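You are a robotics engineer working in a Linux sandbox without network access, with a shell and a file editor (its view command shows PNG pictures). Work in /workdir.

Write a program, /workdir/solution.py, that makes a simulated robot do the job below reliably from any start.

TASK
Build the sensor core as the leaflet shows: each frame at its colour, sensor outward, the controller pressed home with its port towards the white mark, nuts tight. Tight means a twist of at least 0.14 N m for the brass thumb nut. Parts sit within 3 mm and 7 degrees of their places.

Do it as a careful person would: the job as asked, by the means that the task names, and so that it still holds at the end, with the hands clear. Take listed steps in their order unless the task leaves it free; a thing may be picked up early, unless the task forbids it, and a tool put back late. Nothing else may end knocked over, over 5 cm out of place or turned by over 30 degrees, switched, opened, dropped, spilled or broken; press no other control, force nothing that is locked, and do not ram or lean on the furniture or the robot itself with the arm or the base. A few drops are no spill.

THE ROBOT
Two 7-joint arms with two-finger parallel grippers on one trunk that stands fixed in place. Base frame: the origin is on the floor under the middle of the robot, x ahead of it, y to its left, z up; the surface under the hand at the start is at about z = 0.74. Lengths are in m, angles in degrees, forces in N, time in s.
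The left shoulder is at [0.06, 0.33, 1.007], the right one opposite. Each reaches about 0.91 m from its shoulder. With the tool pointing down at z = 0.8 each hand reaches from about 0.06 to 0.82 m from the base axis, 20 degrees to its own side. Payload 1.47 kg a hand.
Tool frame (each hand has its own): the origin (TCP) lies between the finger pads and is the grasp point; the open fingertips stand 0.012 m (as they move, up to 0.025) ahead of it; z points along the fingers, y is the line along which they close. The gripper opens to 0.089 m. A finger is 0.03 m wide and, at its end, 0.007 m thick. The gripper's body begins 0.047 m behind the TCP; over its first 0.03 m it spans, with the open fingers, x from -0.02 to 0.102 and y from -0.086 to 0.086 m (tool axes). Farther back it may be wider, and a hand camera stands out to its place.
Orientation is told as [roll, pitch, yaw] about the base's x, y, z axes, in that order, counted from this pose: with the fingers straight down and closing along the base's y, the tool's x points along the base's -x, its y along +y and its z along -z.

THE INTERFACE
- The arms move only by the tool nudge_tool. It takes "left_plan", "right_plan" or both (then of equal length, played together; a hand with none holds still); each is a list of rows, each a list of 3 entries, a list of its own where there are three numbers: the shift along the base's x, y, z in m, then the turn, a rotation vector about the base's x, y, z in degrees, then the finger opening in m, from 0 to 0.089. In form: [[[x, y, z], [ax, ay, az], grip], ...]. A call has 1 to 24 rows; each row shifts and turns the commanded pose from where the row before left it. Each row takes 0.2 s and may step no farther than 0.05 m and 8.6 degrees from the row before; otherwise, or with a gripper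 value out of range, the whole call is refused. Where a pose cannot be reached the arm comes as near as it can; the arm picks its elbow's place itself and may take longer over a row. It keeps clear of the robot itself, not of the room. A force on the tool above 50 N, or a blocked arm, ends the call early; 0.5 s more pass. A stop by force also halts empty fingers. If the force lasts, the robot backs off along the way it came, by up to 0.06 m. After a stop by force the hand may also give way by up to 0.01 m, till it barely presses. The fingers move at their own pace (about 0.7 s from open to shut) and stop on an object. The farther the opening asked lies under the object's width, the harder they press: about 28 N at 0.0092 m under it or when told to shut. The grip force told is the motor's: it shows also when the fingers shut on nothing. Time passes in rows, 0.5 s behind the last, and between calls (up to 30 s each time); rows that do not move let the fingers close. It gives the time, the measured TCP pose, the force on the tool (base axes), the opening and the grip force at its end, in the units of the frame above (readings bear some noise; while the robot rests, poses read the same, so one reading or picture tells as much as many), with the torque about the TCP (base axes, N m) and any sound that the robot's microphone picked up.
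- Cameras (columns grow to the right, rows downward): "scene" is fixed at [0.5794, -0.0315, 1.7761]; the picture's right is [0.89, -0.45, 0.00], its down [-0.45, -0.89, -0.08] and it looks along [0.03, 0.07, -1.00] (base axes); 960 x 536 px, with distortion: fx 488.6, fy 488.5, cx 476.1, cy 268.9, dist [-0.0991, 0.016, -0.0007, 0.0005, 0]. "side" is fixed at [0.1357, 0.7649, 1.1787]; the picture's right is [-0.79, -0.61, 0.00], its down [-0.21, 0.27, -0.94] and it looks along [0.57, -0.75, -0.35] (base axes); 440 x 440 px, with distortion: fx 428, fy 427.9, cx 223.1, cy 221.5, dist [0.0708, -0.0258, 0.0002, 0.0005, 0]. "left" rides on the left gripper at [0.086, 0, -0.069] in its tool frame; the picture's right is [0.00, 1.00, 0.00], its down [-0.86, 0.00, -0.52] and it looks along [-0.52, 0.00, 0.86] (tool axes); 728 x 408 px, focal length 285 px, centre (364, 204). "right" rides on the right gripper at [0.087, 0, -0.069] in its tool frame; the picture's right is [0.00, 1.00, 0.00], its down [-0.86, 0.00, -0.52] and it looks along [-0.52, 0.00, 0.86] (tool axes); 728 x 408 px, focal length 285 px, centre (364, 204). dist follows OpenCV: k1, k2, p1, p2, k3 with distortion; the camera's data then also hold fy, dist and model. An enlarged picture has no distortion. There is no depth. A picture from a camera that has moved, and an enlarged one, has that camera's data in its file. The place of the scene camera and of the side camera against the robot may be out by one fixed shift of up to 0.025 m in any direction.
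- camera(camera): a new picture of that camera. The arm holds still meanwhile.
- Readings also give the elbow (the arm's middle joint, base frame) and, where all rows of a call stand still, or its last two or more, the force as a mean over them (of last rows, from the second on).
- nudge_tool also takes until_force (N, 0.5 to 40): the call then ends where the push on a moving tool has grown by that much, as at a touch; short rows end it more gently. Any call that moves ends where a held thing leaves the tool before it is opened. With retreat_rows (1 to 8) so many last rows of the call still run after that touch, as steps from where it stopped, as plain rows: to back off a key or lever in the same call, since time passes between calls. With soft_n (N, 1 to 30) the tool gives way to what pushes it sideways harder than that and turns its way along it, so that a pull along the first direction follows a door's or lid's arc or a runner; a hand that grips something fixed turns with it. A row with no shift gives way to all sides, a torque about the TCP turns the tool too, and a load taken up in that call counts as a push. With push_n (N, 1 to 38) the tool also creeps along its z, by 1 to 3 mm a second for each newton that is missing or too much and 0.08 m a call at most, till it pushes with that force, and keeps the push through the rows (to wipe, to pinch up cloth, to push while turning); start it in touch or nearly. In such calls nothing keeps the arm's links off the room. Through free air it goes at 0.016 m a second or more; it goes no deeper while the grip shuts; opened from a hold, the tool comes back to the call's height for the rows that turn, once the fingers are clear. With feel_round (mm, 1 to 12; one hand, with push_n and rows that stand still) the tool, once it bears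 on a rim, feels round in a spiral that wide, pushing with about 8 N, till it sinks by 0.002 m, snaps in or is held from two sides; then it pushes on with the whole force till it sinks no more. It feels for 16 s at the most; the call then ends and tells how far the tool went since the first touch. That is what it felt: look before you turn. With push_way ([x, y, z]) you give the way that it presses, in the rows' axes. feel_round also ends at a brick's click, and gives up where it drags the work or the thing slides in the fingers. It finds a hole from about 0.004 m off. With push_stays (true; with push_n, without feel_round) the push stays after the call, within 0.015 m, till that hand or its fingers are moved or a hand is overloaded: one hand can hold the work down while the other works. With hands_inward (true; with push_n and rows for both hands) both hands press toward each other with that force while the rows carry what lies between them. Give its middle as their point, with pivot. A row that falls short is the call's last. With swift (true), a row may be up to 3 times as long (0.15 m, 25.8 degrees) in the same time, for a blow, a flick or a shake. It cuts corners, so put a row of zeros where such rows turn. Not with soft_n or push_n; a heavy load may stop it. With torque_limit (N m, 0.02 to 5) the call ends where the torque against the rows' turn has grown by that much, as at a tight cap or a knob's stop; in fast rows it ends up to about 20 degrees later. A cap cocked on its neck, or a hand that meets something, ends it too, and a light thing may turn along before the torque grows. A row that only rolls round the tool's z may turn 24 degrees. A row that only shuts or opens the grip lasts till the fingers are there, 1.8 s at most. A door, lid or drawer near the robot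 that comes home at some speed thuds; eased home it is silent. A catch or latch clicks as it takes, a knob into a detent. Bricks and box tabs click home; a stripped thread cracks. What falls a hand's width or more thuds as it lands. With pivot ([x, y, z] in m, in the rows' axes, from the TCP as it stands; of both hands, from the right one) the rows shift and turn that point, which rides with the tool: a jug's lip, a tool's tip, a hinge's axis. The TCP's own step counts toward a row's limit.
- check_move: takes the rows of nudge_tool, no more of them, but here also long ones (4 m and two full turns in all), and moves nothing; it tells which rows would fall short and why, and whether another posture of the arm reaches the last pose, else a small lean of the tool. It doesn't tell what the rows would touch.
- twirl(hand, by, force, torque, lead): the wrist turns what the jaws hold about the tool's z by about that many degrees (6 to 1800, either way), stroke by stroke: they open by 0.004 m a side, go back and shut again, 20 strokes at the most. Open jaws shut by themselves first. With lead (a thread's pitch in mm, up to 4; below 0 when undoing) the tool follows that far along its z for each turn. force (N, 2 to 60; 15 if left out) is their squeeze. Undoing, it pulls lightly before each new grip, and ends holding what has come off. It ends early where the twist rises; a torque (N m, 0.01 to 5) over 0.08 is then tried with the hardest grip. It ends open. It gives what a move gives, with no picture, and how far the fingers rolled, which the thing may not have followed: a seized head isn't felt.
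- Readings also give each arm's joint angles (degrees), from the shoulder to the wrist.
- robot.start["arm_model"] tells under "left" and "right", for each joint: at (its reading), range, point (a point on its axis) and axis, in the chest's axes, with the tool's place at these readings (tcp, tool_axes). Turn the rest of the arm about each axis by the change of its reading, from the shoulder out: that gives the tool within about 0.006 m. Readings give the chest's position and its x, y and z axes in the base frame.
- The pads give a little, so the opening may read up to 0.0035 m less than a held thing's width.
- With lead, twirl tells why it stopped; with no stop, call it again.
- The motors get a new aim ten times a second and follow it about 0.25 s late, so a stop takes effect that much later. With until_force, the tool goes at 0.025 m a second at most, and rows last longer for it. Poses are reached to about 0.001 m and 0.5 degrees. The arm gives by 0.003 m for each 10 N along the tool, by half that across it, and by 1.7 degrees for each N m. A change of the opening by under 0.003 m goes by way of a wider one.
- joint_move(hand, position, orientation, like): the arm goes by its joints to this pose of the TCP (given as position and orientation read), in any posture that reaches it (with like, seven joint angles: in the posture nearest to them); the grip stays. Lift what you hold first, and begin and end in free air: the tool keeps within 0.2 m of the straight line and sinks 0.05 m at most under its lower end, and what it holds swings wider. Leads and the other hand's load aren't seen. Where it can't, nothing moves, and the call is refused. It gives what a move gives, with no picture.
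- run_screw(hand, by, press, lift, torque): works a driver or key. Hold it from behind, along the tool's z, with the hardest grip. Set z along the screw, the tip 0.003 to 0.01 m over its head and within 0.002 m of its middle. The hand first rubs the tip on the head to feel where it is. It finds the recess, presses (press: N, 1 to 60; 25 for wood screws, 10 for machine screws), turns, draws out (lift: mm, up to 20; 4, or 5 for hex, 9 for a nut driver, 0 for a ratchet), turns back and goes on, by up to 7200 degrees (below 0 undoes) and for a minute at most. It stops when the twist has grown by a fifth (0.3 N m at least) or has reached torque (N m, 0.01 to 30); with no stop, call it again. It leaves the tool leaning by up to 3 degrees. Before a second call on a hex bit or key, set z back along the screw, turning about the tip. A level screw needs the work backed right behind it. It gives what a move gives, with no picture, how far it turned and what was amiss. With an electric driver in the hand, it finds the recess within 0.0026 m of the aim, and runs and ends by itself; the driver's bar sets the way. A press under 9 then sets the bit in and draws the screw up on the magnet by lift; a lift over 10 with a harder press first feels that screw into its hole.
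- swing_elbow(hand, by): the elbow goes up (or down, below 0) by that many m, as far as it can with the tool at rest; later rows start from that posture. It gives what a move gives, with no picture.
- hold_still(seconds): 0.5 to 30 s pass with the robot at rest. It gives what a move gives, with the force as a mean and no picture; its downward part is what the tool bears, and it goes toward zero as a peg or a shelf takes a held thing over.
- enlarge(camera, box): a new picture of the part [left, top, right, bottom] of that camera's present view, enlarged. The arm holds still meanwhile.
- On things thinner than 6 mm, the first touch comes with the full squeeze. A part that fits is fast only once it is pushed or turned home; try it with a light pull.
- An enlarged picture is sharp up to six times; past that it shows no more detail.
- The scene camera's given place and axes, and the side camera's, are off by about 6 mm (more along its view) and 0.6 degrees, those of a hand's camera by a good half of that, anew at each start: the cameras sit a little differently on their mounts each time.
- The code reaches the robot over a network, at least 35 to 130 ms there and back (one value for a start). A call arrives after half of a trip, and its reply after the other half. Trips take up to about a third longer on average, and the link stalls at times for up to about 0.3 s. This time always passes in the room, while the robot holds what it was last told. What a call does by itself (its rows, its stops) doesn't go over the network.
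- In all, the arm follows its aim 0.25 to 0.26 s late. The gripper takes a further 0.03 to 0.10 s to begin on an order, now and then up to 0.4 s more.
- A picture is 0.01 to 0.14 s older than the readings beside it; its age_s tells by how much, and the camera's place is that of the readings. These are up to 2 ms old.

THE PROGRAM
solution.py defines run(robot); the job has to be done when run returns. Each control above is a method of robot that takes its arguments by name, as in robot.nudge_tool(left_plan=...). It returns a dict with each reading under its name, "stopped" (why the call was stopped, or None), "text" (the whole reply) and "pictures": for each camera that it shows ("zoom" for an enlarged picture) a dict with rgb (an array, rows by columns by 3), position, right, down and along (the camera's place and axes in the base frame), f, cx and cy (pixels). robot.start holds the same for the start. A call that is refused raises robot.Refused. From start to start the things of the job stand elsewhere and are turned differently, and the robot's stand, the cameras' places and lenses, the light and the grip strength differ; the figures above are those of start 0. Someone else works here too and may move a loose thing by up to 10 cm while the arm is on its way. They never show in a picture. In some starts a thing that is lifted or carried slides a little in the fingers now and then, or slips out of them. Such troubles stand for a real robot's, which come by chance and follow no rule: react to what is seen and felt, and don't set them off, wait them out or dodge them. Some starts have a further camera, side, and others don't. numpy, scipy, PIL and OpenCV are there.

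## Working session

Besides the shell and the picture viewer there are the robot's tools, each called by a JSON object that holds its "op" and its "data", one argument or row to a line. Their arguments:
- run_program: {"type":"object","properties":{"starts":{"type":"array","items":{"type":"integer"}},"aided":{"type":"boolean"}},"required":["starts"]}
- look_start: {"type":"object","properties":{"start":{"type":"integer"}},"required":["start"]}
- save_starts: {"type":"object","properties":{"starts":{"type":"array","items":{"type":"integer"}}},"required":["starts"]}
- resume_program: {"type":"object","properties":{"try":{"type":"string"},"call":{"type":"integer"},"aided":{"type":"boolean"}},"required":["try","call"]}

Start 0 reads:
time: 0.0
left_position: [0.4051, 0.2238, 1.0657]
left_orientation: [0.0, -0.1, 0.1]
left_ft_force: [0.1, 0.5, -0.2]
left_torque: [0.01, 0.01, -0.03]
left_finger_gap: 0.0891
left_grip_force: 0.0
left_joint angles: [83.3, -39.6, -47.2, 121.5, -27.9, 88.0, -135.4]
left_elbow: [0.0789, 0.4936, 1.2555]
right_position: [0.3783, -0.1016, 1.0829]
right_orientation: [0.0, 0.0, 0.0]
right_ft_force: [0.5, -0.2, -0.7]
right_torque: [-0.01, 0.01, 0.0]
right_finger_gap: 0.0887
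right_grip_force: 0.1
right_joint angles: [47.5, -17.1, -10.0, 115.1, -2.9, 81.7, -141.6]
right_elbow: [0.0405, -0.3628, 1.3025]
chest position: [0.0001, -0.0001, 1.0069]
chest axes: [[1.0, 0.0004, 0.0], [-0.0004, 1.0, 0.0], [0.0, 0.0, 1.0]]
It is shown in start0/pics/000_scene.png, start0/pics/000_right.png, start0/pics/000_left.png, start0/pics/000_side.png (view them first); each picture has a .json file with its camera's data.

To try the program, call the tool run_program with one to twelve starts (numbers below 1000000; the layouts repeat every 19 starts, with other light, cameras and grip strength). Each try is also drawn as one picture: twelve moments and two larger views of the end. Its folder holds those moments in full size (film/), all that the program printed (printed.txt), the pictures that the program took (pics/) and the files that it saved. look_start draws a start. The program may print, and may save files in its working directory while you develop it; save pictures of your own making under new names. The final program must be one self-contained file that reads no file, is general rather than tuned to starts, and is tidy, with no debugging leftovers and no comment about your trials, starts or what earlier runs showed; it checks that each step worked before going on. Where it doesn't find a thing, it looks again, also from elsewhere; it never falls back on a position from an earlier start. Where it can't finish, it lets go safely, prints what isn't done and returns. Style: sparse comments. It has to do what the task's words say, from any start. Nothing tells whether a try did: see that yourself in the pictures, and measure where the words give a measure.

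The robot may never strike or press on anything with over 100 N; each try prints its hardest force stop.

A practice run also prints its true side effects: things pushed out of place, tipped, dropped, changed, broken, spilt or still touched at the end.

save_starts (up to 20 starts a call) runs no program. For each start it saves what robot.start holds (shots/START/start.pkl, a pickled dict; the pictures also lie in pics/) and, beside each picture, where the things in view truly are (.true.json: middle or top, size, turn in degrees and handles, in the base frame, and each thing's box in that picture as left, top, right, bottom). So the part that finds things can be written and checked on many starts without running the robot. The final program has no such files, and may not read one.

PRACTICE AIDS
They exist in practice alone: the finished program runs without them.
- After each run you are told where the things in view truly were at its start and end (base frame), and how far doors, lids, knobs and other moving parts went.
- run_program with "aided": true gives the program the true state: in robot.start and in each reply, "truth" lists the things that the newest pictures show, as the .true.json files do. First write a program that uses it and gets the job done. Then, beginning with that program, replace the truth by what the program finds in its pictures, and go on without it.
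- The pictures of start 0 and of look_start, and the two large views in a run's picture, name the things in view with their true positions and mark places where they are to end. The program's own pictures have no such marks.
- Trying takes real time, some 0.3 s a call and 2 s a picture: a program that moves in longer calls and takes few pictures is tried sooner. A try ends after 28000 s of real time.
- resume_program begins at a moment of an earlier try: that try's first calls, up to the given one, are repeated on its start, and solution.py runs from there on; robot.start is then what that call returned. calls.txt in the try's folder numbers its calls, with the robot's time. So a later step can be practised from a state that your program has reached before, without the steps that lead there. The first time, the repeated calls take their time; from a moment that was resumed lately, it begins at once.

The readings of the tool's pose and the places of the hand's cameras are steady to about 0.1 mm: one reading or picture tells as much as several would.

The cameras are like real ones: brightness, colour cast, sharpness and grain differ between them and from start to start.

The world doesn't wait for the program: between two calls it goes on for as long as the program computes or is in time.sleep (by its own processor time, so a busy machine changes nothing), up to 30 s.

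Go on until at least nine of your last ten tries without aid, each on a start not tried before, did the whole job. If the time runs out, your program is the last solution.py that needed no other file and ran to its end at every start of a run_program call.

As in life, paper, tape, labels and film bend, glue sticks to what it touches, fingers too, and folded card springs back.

```bash
cd /workdir; ls -laR . | head -50; cat start0/pics/*.json; nproc; python3 -c "import cv2,sys;print(cv2.__version__,sys.version)"
```

```text
.:
total 16
drwxr-xr-x  4 agent agent 4096 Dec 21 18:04 .
drwxr-xr-x 22 root  root  4096 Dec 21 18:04 ..
drwxr-xr-x  2 agent agent 4096 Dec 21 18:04 pics
drwxr-xr-x  3 agent agent 4096 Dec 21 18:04 start0

./pics:
total 8
drwxr-xr-x 2 agent agent 4096 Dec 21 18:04 .
drwxr-xr-x 4 agent agent 4096 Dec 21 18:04 ..

./start0:
total 12
drwxr-xr-x 3 agent agent 4096 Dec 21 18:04 .
drwxr-xr-x 4 agent agent 4096 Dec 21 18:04 ..
drwxr-xr-x 2 agent agent 4096 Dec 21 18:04 pics

./start0/pics:
total 1732
drwxr-xr-x 2 agent agent   4096 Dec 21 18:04 .
drwxr-xr-x 3 agent agent   4096 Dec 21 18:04 ..
-rw-r--r-- 1 agent agent    195 Jan  1  1970 000_left.json
-rw-r--r-- 1 agent agent 385338 Jan  1  1970 000_left.png
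-rw-r--r-- 1 agent agent    196 Jan  1  1970 000_right.json
-rw-r--r-- 1 agent agent 410581 Jan  1  1970 000_right.png
-rw-r--r-- 1 agent agent    274 Jan  1  1970 000_scene.json
-rw-r--r-- 1 agent agent 677279 Jan  1  1970 000_scene.png
-rw-r--r-- 1 agent agent    275 Jan  1  1970 000_side.json
-rw-r--r-- 1 agent agent 265554 Jan  1  1970 000_side.png
{"position": [0.3189, 0.2234, 1.1348], "right": [0.0005, 1.0, 0.0009], "down": [0.8559, -0.0009, 0.5172], "along": [0.5172, 0.0005, -0.8559], "f": 285.1, "cx": 364.0, "cy": 204.0, "age_s": 0.037}{"position": [0.2929, -0.1007, 1.1524], "right": [0.0013, 1.0, 0.0009], "down": [0.8563, -0.0015, 0.5164], "along": [0.5164, 0.0001, -0.8563], "f": 285.1, "cx": 364.0, "cy": 204.0, "age_s": 0.022}{"position": [0.5794, -0.0315, 1.7761], "right": [0.8926, -0.4509, 0.0], "down": [-0.4496, -0.89, -0.0762], "along": [0.0344, 0.068, -0.9971], "f": 488.6, "cx": 476.1, "cy": 268.9, "fy": 488.5, "dist": [-0.0991, 0.016, -0.0007, 0.0005, 0], "model": "radial", "age_s": 0.104}{"position": [0.1357, 0.7649, 1.1787], "right": [-0.7945, -0.6072, 0.0], "down": [-0.21, 0.2748, -0.9383], "along": [0.5697, -0.7455, -0.3458], "f": 428.0, "cx": 223.1, "cy": 221.5, "fy": 427.9, "dist": [0.0708, -0.0258, 0.0002, 0.0005, 0], "model": "radial", "age_s": 0.075}2
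4.12.0 3.13.15 (main, Aug  5 2026, 12:25:43) [GCC 15.3.0]
```

View /workdir/start0/pics/000_scene.png

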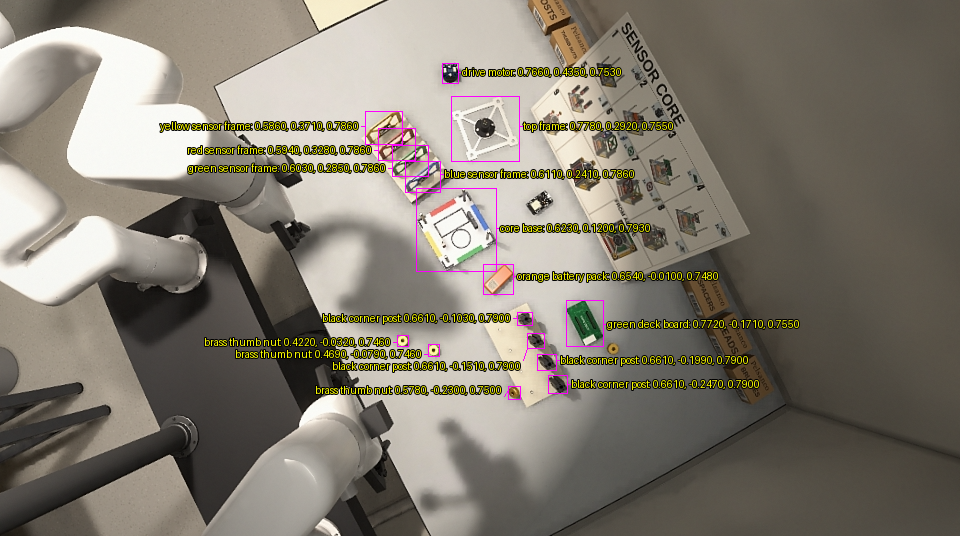

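View /workdir/start0/pics/000_right.png

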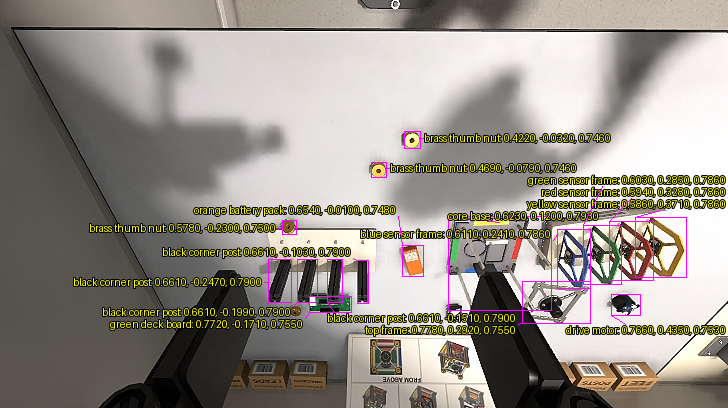

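View /workdir/start0/pics/000_left.png

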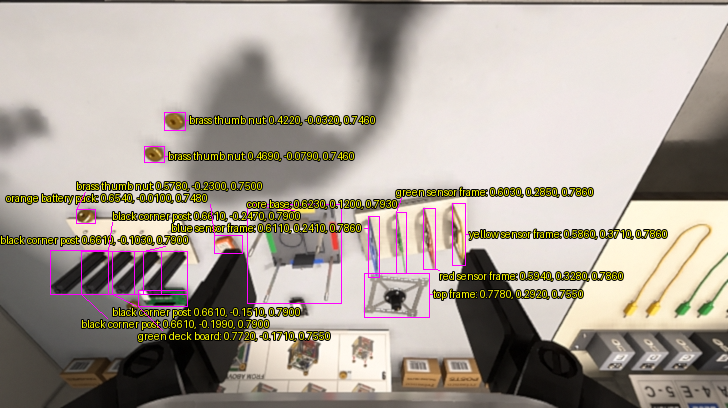

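View /workdir/start0/pics/000_side.png

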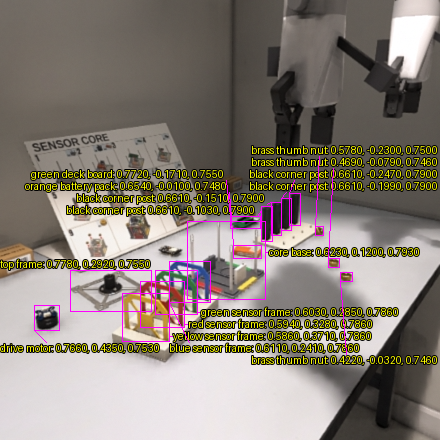

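{"op": "save_starts", "data": {
  "starts": [0,1,2,3,4,5,6,7,8,9,10,11,12,13,14,15,16,17,18]
}}

```text
shots/0: start.pkl, pics/000_scene.true.json, pics/000_right.true.json, pics/000_left.true.json, pics/000_side.true.json
shots/1: start.pkl, pics/000_scene.true.json, pics/000_right.true.json, pics/000_left.true.json, pics/000_side.true.json
shots/2: start.pkl, pics/000_scene.true.json, pics/000_right.true.json, pics/000_left.true.json, pics/000_side.true.json
shots/3: start.pkl, pics/000_scene.true.json, pics/000_right.true.json, pics/000_left.true.json, pics/000_side.true.json
shots/4: start.pkl, pics/000_scene.true.json, pics/000_right.true.json, pics/000_left.true.json, pics/000_side.true.json
shots/5: start.pkl, pics/000_scene.true.json, pics/000_right.true.json, pics/000_left.true.json, pics/000_side.true.json
shots/6: start.pkl, pics/000_scene.true.json, pics/000_right.true.json, pics/000_left.true.json, pics/000_side.true.json
shots/7: start.pkl, pics/000_scene.true.json, pics/000_right.true.json, pics/000_left.true.json, pics/000_side.true.json
shots/8: start.pkl, pics/000_scene.true.json, pics/000_right.true.json, pics/000_left.true.json, pics/000_side.true.json
shots/9: start.pkl, pics/000_scene.true.json, pics/000_right.true.json, pics/000_left.true.json, pics/000_side.true.json
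shots/10: start.pkl, pics/000_scene.true.json, pics/000_right.true.json, pics/000_left.true.json, pics/000_side.true.json
shots/11: start.pkl, pics/000_scene.true.json, pics/000_right.true.json, pics/000_left.true.json, pics/000_side.true.json
shots/12: start.pkl, pics/000_scene.true.json, pics/000_right.true.json, pics/000_left.true.json, pics/000_side.true.json
shots/13: start.pkl, pics/000_scene.true.json, pics/000_right.true.json, pics/000_left.true.json, pics/000_side.true.json
shots/14: start.pkl, pics/000_scene.true.json, pics/000_right.true.json, pics/000_left.true.json, pics/000_side.true.json
shots/15: start.pkl, pics/000_scene.true.json, pics/000_right.true.json, pics/000_left.true.json, pics/000_side.true.json
shots/16: start.pkl, pics/000_scene.true.json, pics/000_right.true.json, pics/000_left.true.json, pics/000_side.true.json
shots/17: start.pkl, pics/000_scene.true.json, pics/000_right.true.json, pics/000_left.true.json, pics/000_side.true.json
shots/18: start.pkl, pics/000_scene.true.json, pics/000_right.true.json, pics/000_left.true.json, pics/000_side.true.json
```

```bash
cd /workdir; cat > solution.py <<'E'
import numpy as np, pickle
def run(robot):
    print({k:v for k,v in robot.start.items() if k not in('pictures',)})
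    print(dir(robot))
    for box in ([520,0,760,270],[520,60,640,180],[580,20,700,140],[570,150,690,270],[630,130,750,250],[400,175,510,285],[350,100,460,210],[440,50,540,170],[470,290,630,420],[470,180,570,300]):
        r=robot.enlarge(camera='scene',box=box)
        print(r['text'])
        print({k:(v if k!='rgb' else v.shape) for k,v in r['pictures']['zoom'].items()})
    r=robot.enlarge(camera='side',box=[20,110,240,260])
E
```

```text
(no output)
```

{"op": "run_program", "data": {
  "starts": [0],
  "aided": true
}}

```text
start 0: the program ran to its end; ended at 2 s after 11 calls; force stops 0; side effects: none; picture: runs/002_start0/film.png
truly, at the start (base frame, m): core base middle [0.623, 0.12, 0.793], turned -177.0 degrees; yellow sensor frame middle [0.586, 0.371, 0.786], turned 11.0 degrees; red sensor frame middle [0.594, 0.328, 0.786], turned 11.0 degrees; green sensor frame middle [0.603, 0.285, 0.786], turned 11.0 degrees; blue sensor frame middle [0.611, 0.241, 0.786], turned 11.0 degrees; black corner post middle [0.661, -0.103, 0.79], turned -90.0 degrees; black corner post middle [0.661, -0.151, 0.79], turned -90.0 degrees; black corner post middle [0.661, -0.199, 0.79], turned -90.0 degrees; black corner post middle [0.661, -0.247, 0.79], turned -90.0 degrees; orange battery pack middle [0.654, -0.01, 0.748], turned -163.0 degrees; drive motor middle [0.766, 0.435, 0.753], turned 158.0 degrees; green deck board middle [0.772, -0.171, 0.755], turned -90.0 degrees; top frame middle [0.778, 0.292, 0.755], turned 82.0 degrees; brass thumb nut middle [0.422, -0.032, 0.746], turned 149.0 degrees; brass thumb nut middle [0.469, -0.079, 0.746], turned -30.0 degrees; brass thumb nut middle [0.578, -0.23, 0.75], turned 151.0 degrees
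truly, at the end (base frame, m): core base middle [0.623, 0.12, 0.793], turned -177.0 degrees; yellow sensor frame middle [0.586, 0.371, 0.786], turned 11.0 degrees; red sensor frame middle [0.594, 0.328, 0.786], turned 11.0 degrees; green sensor frame middle [0.603, 0.285, 0.786], turned 11.0 degrees; blue sensor frame middle [0.611, 0.241, 0.786], turned 11.0 degrees; black corner post middle [0.661, -0.103, 0.79], turned -90.0 degrees; black corner post middle [0.661, -0.151, 0.79], turned -90.0 degrees; black corner post middle [0.661, -0.199, 0.79], turned -90.0 degrees; black corner post middle [0.661, -0.247, 0.79], turned -90.0 degrees; orange battery pack middle [0.654, -0.01, 0.748], turned -163.0 degrees; drive motor middle [0.766, 0.435, 0.753], turned 158.0 degrees; green deck board middle [0.772, -0.171, 0.755], turned -90.0 degrees; top frame middle [0.778, 0.292, 0.755], turned 82.0 degrees; brass thumb nut middle [0.422, -0.032, 0.746], turned 149.0 degrees; brass thumb nut middle [0.469, -0.079, 0.746], turned -30.0 degrees; brass thumb nut middle [0.578, -0.23, 0.75], turned 151.0 degrees
': 919.1, 'age_s': 0.126, 'rgb': (538, 960, 3)}
4.13 times; it has an f, cx and cy of its own
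{'position': array([ 0.5794, -0.0315,  1.7761]), 'right': array([ 0.8926, -0.4509,  0.    ]), 'down': array([-0.4496, -0.89  , -0.0762]), 'along': array([ 0.0344,  0.068 , -0.9971]), 'f': 2015.5, 'cx': -220.3, 'cy': 1075.1, 'age_s': 0.096, 'rgb': (538, 960, 3)}
4.37 times; it has an f, cx and cy of its own
{'position': array([ 0.5794, -0.0315,  1.7761]), 'right': array([ 0.8926, -0.4509,  0.    ]), 'down': array([-0.4496, -0.89  , -0.0762]), 'along': array([ 0.0344,  0.068 , -0.9971]), 'f': 2136.2, 'cx': -205.1, 'cy': 532.3, 'age_s': 0.112, 'rgb': (538, 960, 3)}
4.29 times; it has an f, cx and cy of its own
{'position': array([ 0.5794, -0.0315,  1.7761]), 'right': array([ 0.8926, -0.4509,  0.    ]), 'down': array([-0.4496, -0.89  , -0.0762]), 'along': array([ 0.0344,  0.068 , -0.9971]), 'f': 2097.0, 'cx': -464.4, 'cy': 619.3, 'age_s': 0.128, 'rgb': (538, 960, 3)}
4.86 times; it has an f, cx and cy of its own
{'position': array([ 0.5794, -0.0315,  1.7761]), 'right': array([ 0.8926, -0.4509,  0.    ]), 'down': array([-0.4496, -0.89  , -0.0762]), 'along': array([ 0.0344,  0.068 , -0.9971]), 'f': 2374.6, 'cx': 583.3, 'cy': 459.2, 'age_s': 0.097, 'rgb': (538, 960, 3)}
4.75 times; it has an f, cx and cy of its own
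{'position': array([ 0.5794, -0.0315,  1.7761]), 'right': array([ 0.8926, -0.4509,  0.    ]), 'down': array([-0.4496, -0.89  , -0.0762]), 'along': array([ 0.0344,  0.068 , -0.9971]), 'f': 2322.4, 'cx': 823.6, 'cy': 817.7, 'age_s': 0.103, 'rgb': (538, 960, 3)}
4.33 times; it has an f, cx and cy of its own
{'position': array([ 0.5794, -0.0315,  1.7761]), 'right': array([ 0.8926, -0.4509,  0.    ]), 'down': array([-0.4496, -0.89  , -0.0762]), 'along': array([ 0.0344,  0.068 , -0.9971]), 'f': 2114.1, 'cx': 418.7, 'cy': 967.1, 'age_s': 0.129, 'rgb': (538, 960, 3)}
4.04 times; it has an f, cx and cy of its own
{'position': array([ 0.5794, -0.0315,  1.7761]), 'right': array([ 0.8926, -0.4509,  0.    ]), 'down': array([-0.4496, -0.89  , -0.0762]), 'along': array([ 0.0344,  0.068 , -0.9971]), 'f': 1973.7, 'cx': 175.4, 'cy': -85.3, 'age_s': 0.125, 'rgb': (538, 960, 3)}
4.46 times; it has an f, cx and cy of its own
{'position': array([ 0.5794, -0.0315,  1.7761]), 'right': array([ 0.8926, -0.4509,  0.    ]), 'down': array([-0.4496, -0.89  , -0.0762]), 'along': array([ 0.0344,  0.068 , -0.9971]), 'f': 2177.0, 'cx': 283.1, 'cy': 398.4, 'age_s': 0.084, 'rgb': (538, 960, 3)}
```

```bash
cd /workdir; ls -R runs/002_start0 shots/0; head -c 9000 runs/002_start0/printed.txt; cat shots/0/pics/000_scene.true.json
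```

```text
runs/002_start0:
calls.txt
film
film.png
pics
printed.txt
solution.py

runs/002_start0/film:
00_0s.png
01_0s.png
02_0s.png
03_0s.png
04_0s.png
05_0s.png
06_2s.png
07_2s.png
08_2s.png
09_2s.png
10_2s.png
11_2s.png

runs/002_start0/pics:
000_left.json
000_left.png
000_right.json
000_right.png
000_scene.json
000_scene.png
000_side.json
000_side.png
001_zoom.json
001_zoom.png
002_zoom.json
002_zoom.png
003_zoom.json
003_zoom.png
004_zoom.json
004_zoom.png
005_zoom.json
005_zoom.png
006_zoom.json
006_zoom.png
007_zoom.json
007_zoom.png
008_zoom.json
008_zoom.png
009_zoom.json
009_zoom.png
010_zoom.json
010_zoom.png
011_zoom.json
011_zoom.png

shots/0:
pics
start.pkl

shots/0/pics:
000_left.json
000_left.png
000_left.true.json
000_right.json
000_right.png
000_right.true.json
000_scene.json
000_scene.png
000_scene.true.json
000_side.json
000_side.png
000_side.true.json
{'stopped': None, 'text': 'time: 0.0\nleft_position: [0.4051, 0.2238, 1.0657]\nleft_orientation: [0.0, -0.1, 0.1]\nleft_ft_force: [0.1, 0.5, -0.2]\nleft_torque: [0.01, 0.01, -0.03]\nleft_finger_gap: 0.0891\nleft_grip_force: 0.0\nleft_joint angles: [83.3, -39.6, -47.2, 121.5, -27.9, 88.0, -135.4]\nleft_elbow: [0.0789, 0.4936, 1.2555]\nright_position: [0.3783, -0.1016, 1.0829]\nright_orientation: [0.0, 0.0, 0.0]\nright_ft_force: [0.5, -0.2, -0.7]\nright_torque: [-0.01, 0.01, 0.0]\nright_finger_gap: 0.0887\nright_grip_force: 0.1\nright_joint angles: [47.5, -17.1, -10.0, 115.1, -2.9, 81.7, -141.6]\nright_elbow: [0.0405, -0.3628, 1.3025]\nchest position: [0.0001, -0.0001, 1.0069]\nchest axes: [[1.0, 0.0004, 0.0], [-0.0004, 1.0, 0.0], [0.0, 0.0, 1.0]]', 'time': 0.0, 'left_position': [0.4051, 0.2238, 1.0657], 'left_orientation': [0.0, -0.1, 0.1], 'left_ft_force': [0.1, 0.5, -0.2], 'left_torque': [0.01, 0.01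, -0.03], 'left_finger_gap': 0.0891, 'left_grip_force': 0.0, 'left_joint angles': [83.3, -39.6, -47.2, 121.5, -27.9, 88.0, -135.4], 'left_elbow': [0.0789, 0.4936, 1.2555], 'right_position': [0.3783, -0.1016, 1.0829], 'right_orientation': [0.0, 0.0, 0.0], 'right_ft_force': [0.5, -0.2, -0.7], 'right_torque': [-0.01, 0.01, 0.0], 'right_finger_gap': 0.0887, 'right_grip_force': 0.1, 'right_joint angles': [47.5, -17.1, -10.0, 115.1, -2.9, 81.7, -141.6], 'right_elbow': [0.0405, -0.3628, 1.3025], 'chest position': [0.0001, -0.0001, 1.0069], 'chest axes': [[1.0, 0.0004, 0.0], [-0.0004, 1.0, 0.0], [0.0, 0.0, 1.0]], 'truth': [{'name': 'core base', 'centre': [0.623, 0.12, 0.793], 'size': [0.124, 0.124, 0.106], 'yaw': -177.0, 'tilt': 0, 'foot_top_z': [0.74, 0.846]}, {'name': 'yellow sensor frame', 'centre': [0.586, 0.371, 0.786], 'size': [0.083, 0.007, 0.083], 'yaw': 11.0, 'tilt': 1, 'foot_top_z': [0.744, 0.827]}, {'name': 'red sensor frame', 'centre': [0.594, 0.328, 0.786], 'size': [0.083, 0.007, 0.083], 'yaw': 11.0, 'tilt': 1, 'foot_top_z': [0.744, 0.827]}, {'name': 'green sensor frame', 'centre': [0.603, 0.285, 0.786], 'size': [0.083, 0.007, 0.083], 'yaw': 11.0, 'tilt': 1, 'foot_top_z': [0.744, 0.827]}, {'name': 'blue sensor frame', 'centre': [0.611, 0.241, 0.786], 'size': [0.083, 0.007, 0.083], 'yaw': 11.0, 'tilt': 1, 'foot_top_z': [0.744, 0.827]}, {'name': 'black corner post', 'centre': [0.661, -0.103, 0.79], 'size': [0.018, 0.018, 0.084], 'yaw': -90.0, 'tilt': 0, 'foot_top_z': [0.748, 0.832]}, {'name': 'black corner post', 'centre': [0.661, -0.151, 0.79], 'size': [0.018, 0.018, 0.084], 'yaw': -90.0, 'tilt': 0, 'foot_top_z': [0.748, 0.832]}, {'name': 'black corner post', 'centre': [0.661, -0.199, 0.79], 'size': [0.018, 0.018, 0.084], 'yaw': -90.0, 'tilt': 0, 'foot_top_z': [0.748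, 0.832]}, {'name': 'black corner post', 'centre': [0.661, -0.247, 0.79], 'size': [0.018, 0.018, 0.084], 'yaw': -90.0, 'tilt': 0, 'foot_top_z': [0.748, 0.832]}, {'name': 'orange battery pack', 'centre': [0.654, -0.01, 0.748], 'size': [0.063, 0.028, 0.016], 'yaw': -163.0, 'tilt': 0, 'foot_top_z': [0.74, 0.756]}, {'name': 'drive motor', 'centre': [0.766, 0.435, 0.753], 'size': [0.035, 0.035, 0.027], 'yaw': 158.0, 'tilt': 0, 'foot_top_z': [0.74, 0.767]}, {'name': 'green deck board', 'centre': [0.772, -0.171, 0.755], 'size': [0.086, 0.044, 0.01], 'yaw': -90.0, 'tilt': 0, 'foot_top_z': [0.75, 0.76]}, {'name': 'top frame', 'centre': [0.778, 0.292, 0.755], 'size': [0.114, 0.114, 0.03], 'yaw': 82.0, 'tilt': 0, 'foot_top_z': [0.74, 0.77]}, {'name': 'brass thumb nut', 'centre': [0.422, -0.032, 0.746], 'size': [0.022, 0.022, 0.013], 'yaw': 149.0, 'tilt': 0, 'foot_top_z': [0.74, 0.753]}, {'name': 'brass thumb nut', 'centre': [0.469, -0.079, 0.746], 'size': [0.022, 0.022, 0.013], 'yaw': -30.0, 'tilt': 0, 'foot_top_z': [0.74, 0.753]}, {'name': 'brass thumb nut', 'centre': [0.578, -0.23, 0.75], 'size': [0.022, 0.022, 0.013], 'yaw': 151.0, 'tilt': 45, 'foot_top_z': [0.735, 0.764]}], 'arm_model': {'left': {'at': [83.29, -39.56, -47.22, 121.51, -27.94, 88.0, -135.43], 'range': [[-175.0, 175.0], [-116.0, 118.0], [-175.0, 175.0], [-3.0, 181.0], [-175.0, 175.0], [-95.0, 178.0], [-175.0, 175.0]], 'point': [[0.06, 0.33, 0.0], [0.06, 0.33, 0.0], [0.0382, 0.5153, 0.2259], [0.0797, 0.4925, 0.2486], [0.3508, 0.2767, 0.3054], [0.3508, 0.2767, 0.3054], [0.4051, 0.2235, 0.2084]], 'axis': [[0.0, 0.0, -1.0], [0.9931, 0.1169, 0.0], [0.0745, -0.6325, -0.771], [0.6083, 0.6414, -0.4675], [-0.7126, 0.7007, 0.0342], [0.7012, 0.713, 0.001], [-0.0012, -0.0002, 1.0]], 'slides': [False, False, False, False, False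, False, False], 'tcp': [0.4053, 0.2235, 0.0586], 'tool_axes': [[-1.0, -0.0009, -0.0012], [-0.0009, 1.0, 0.0002], [0.0012, 0.0002, -1.0]]}, 'right': {'at': [47.52, -17.11, -9.96, 115.13, -2.94, 81.74, -141.6], 'range': [[-175.0, 175.0], [-116.0, 118.0], [-175.0, 175.0], [-3.0, 181.0], [-175.0, 175.0], [-95.0, 178.0], [-175.0, 175.0]], 'point': [[0.06, -0.33, 0.0], [0.06, -0.33, 0.0], [0.0018, -0.3936, 0.28], [0.0419, -0.3632, 0.2952], [0.3186, -0.1489, 0.3226], [0.3186, -0.1489, 0.3226], [0.3782, -0.1016, 0.2256]], 'axis': [[0.0, 0.0, 1.0], [-0.7375, 0.6753, 0.0], [-0.1986, -0.2169, 0.9558], [-0.6147, 0.7871, 0.0509], [0.7754, 0.6149, -0.1437], [-0.6213, 0.7835, 0.0001], [0.0, 0.0001, -1.0]], 'slides': [False, False, False, False, False, False, False], 'tcp': [0.3782, -0.1016, 0.0758], 'tool_axes': [[-1.0, -0.0003, 0.0], [-0.0003, 1.0, 0.0001], [0.0, 0.0001, -1.0]]}}}
['Refused', '__class__', '__delattr__', '__dict__', '__dir__', '__doc__', '__eq__', '__firstlineno__', '__format__', '__ge__', '__getattr__', '__getattribute__', '__getstate__', '__gt__', '__hash__', '__init__', '__init_subclass__', '__le__', '__lt__', '__module__', '__ne__', '__new__', '__reduce__', '__reduce_ex__', '__repr__', '__setattr__', '__sizeof__', '__static_attributes__', '__str__', '__subclasshook__', '__weakref__', '_answer', '_n', 'start']
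1.87 times; it has an f, cx and cy of its own
{'position': array([ 0.5794, -0.0315,  1.7761]), 'right': array([ 0.8926, -0.4509,  0.    ]), 'down': array([-0.4496, -0.89  , -0.0762]), 'along': array([ 0.0344,  0.068 , -0.9971]), 'f': 912.6, 'cx': 156.3, 'cy': 535.1, 'age_s': 0.13, 'rgb': (538, 960, 3)}
4.28 times; it has an f, cx and cy of its own
{'position': array([ 0.5794, -0.0315,  1.7761]), 'right': array([ 0.8926, -0.4509,  0.    ]), 'down': array([-0.4496, -0.89  , -0.0762]), 'along': array([ 0.0344,  0.068 , -0.9971]), 'f': 2089.3, 'cx': 25.2, 'cy': 919.1, 'age_s': 0.126, 'rgb': (538, 960, 3)}
4.13 times; it has an f, cx and cy of its own
{'position': array([ 0.5794, -0.0315,  1.7761]), 'right': array([ 0.8926, -0.4509,  0.    ]), 'down': array([-0.4496, -0.89  , -0.0762]), 'along': array([ 0.0344,  0.068 , -0.9971]), 'f': 2015.5, 'cx': -220.3, 'cy': 1075.1, 'age_s': 0.096, 'rgb': (538, 960, 3)}
4.37 times; it has an f, cx and cy of its own
{'position': array([ 0.5794, -0.0315,  1.7761]), 'right': array([ 0.8926, -0.4509,  0.    ]), 'down': array([-0.4496, -0.89  , -0.0762]), 'along': array([ 0.0344,  0.068 , -0.9971]), 'f': 2136.2, 'cx': -205.1, 'cy': 532.3, 'age_s': 0.112, 'rgb': (538, 960, 3)}
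4.29 times; it has an f, cx and cy of its own
{'position': array([ 0.5794, -0.0315,  1.7761]), 'right': array([ 0.8926, -0.4509,  0.    ]), 'down': array([-0.4496, -0.89  , -0.0762]), 'along': array([ 0.0344,  0.068 , -0.9971]), 'f': 2097.0, 'cx': -464.4, 'cy': 619.3, 'age_s': 0.128, 'rgb': (538, 960, 3)}
4.86 times; it has an f, cx and cy of its own
{'position': array([ 0.5794, -0.0315,  1.7761]), 'right': array([ 0.8926, -0.4509,  0.    ]), 'down': array([-0.4496, -0.89  , -0.0762]), 'along': array([ 0.0344,  0.068 , -0.9971]), 'f': 2374.6, 'cx': 583.3, 'cy': 459.2, 'age_s': 0.097, 'rgb': (538, 960, 3)}
4.75 times; it has an f, cx and cy of its own
{'position': array([ 0.5794, -0.0315,  1.7761]), 'right': array([ 0.8926, -0.4509,  0.    ]), 'down': array([-0.4496, -0.89  , -0.0762]), 'along': array([ 0.0344,  0.068 , -0.9971]), 'f': 2322.4, 'cx': 823.6, 'cy': 817.7, 'age_s': 0.103, 'rgb': (538, 960, 3)}
4.33 times; it has an f, cx and cy of its own
{'position': array([ 0.5794, -0.0315,  1.7761]), 'right': array([ 0.8926, -0.4509,  0.    ]), 'down': array([-0.4496, -0.89  , -0.0762]), 'along': array([ 0.0344,  0.068 , -0.9971]), 'f': 2114.1, 'cx': 418.7, 'cy': 967.1, 'age_s': 0.129, 'rgb': (538, 960, 3)}
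4.04 times; it has an f, cx and cy of its own
{'position': array([ 0.5794, -0.0315,  1.7761]), 'right': array([ 0.8926, -0.4509,  0.    ]), 'down': array([-0.4496, -0.89  , -0.0762]), 'along': array([ 0.0344,  0.068 , -0.9971]), 'f': 1973.7, 'cx': 175.4, 'cy': -85.3, 'age_s': 0.125, 'rgb': (538, 960, 3)}
4.46 times; it has an f, cx and cy of its own
{'position': array([ 0.5794, -0.0315,  1.7761]), 'right': array([ 0.8926, -0.4509,  0.    ]), 'down': array([-0.4496, -0.89  , -0.0762]), 'along': array([ 0.0344,  0.068 , -0.9971]), 'f': 2177.0, 'cx': 283.1, 'cy': 398.4, 'age_s': 0.084, 'rgb': (538, 960, 3)}
{"time_s": 0.0, "things": [{"name": "core base", "centre": [0.623, 0.12, 0.793], "size": [0.124, 0.124, 0.106], "yaw": -177.0, "tilt": 0, "foot_top_z": [0.74, 0.846], "box": [416, 188, 496, 271]}, {"name": "yellow sensor frame", "centre": [0.586, 0.371, 0.786], "size": [0.083, 0.007, 0.083], "yaw": 11.0, "tilt": 1, "foot_top_z": [0.744, 0.827], "box": [365, 111, 402, 144]}, {"name": "red sensor frame", "centre": [0.594, 0.328, 0.786], "size": [0.083, 0.007, 0.083], "yaw": 11.0, "tilt": 1, "foot_top_z": [0.744, 0.827], "box": [378, 128, 415, 160]}, {"name": "green sensor frame", "centre": [0.603, 0.285, 0.786], "size": [0.083, 0.007, 0.083], "yaw": 11.0, "tilt": 1, "foot_top_z": [0.744, 0.827], "box": [392, 145, 428, 176]}, {"name": "blue sensor frame", "centre": [0.611, 0.241, 0.786], "size": [0.083, 0.007, 0.083], "yaw": 11.0, "tilt": 1, "foot_top_z": [0.744, 0.827], "box": [405, 161, 440, 192]}, {"name": "black corner post", "centre": [0.661, -0.103, 0.79], "size": [0.018, 0.018, 0.084], "yaw": -90.0, "tilt": 0, "foot_top_z": [0.748, 0.832], "box": [517, 312, 532, 325]}, {"name": "black corner post", "centre": [0.661, -0.151, 0.79], "size": [0.018, 0.018, 0.084], "yaw":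 -90.0, "tilt": 0, "foot_top_z": [0.748, 0.832], "box": [527, 333, 544, 348]}, {"name": "black corner post", "centre": [0.661, -0.199, 0.79], "size": [0.018, 0.018, 0.084], "yaw": -90.0, "tilt": 0, "foot_top_z": [0.748, 0.832], "box": [537, 354, 556, 370]}, {"name": "black corner post", "centre": [0.661, -0.247, 0.79], "size": [0.018, 0.018, 0.084], "yaw": -90.0, "tilt": 0, "foot_top_z": [0.748, 0.832], "box": [548, 375, 567, 393]}, {"name": "orange battery pack", "centre": [0.654, -0.01, 0.748], "size": [0.063, 0.028, 0.016], "yaw": -163.0, "tilt": 0, "foot_top_z": [0.74, 0.756], "box": [483, 264, 513, 294]}, {"name": "drive motor", "centre": [0.766, 0.435, 0.753], "size": [0.035, 0.035, 0.027], "yaw": 158.0, "tilt": 0, "foot_top_z": [0.74, 0.767], "box": [442, 63, 458, 83]}, {"name": "green deck board", "centre": [0.772, -0.171, 0.755], "size": [0.086, 0.044, 0.01], "yaw": -90.0, "tilt": 0, "foot_top_z": [0.75, 0.76], "box": [566, 300, 603, 346]}, {"name": "top frame", "centre": [0.778, 0.292, 0.755], "size": [0.114, 0.114, 0.03], "yaw": 82.0, "tilt": 0, "foot_top_z": [0.74, 0.77], "box": [451, 96, 519, 161]}, {"name": "brass thumb nut", "centre": [0.422, -0.032, 0.746], "size": [0.022, 0.022, 0.013], "yaw": 149.0, "tilt": 0, "foot_top_z": [0.74, 0.753], "box": [397, 335, 408, 346]}, {"name": "brass thumb nut", "centre": [0.469, -0.079, 0.746], "size": [0.022, 0.022, 0.013], "yaw": -30.0, "tilt": 0, "foot_top_z": [0.74, 0.753], "box": [428, 344, 439, 356]}, {"name": "brass thumb nut", "centre": [0.578, -0.23, 0.75], "size": [0.022, 0.022, 0.013], "yaw": 151.0, "tilt": 45, "foot_top_z": [0.735, 0.764], "box": [508, 386, 520, 399]}]}
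```

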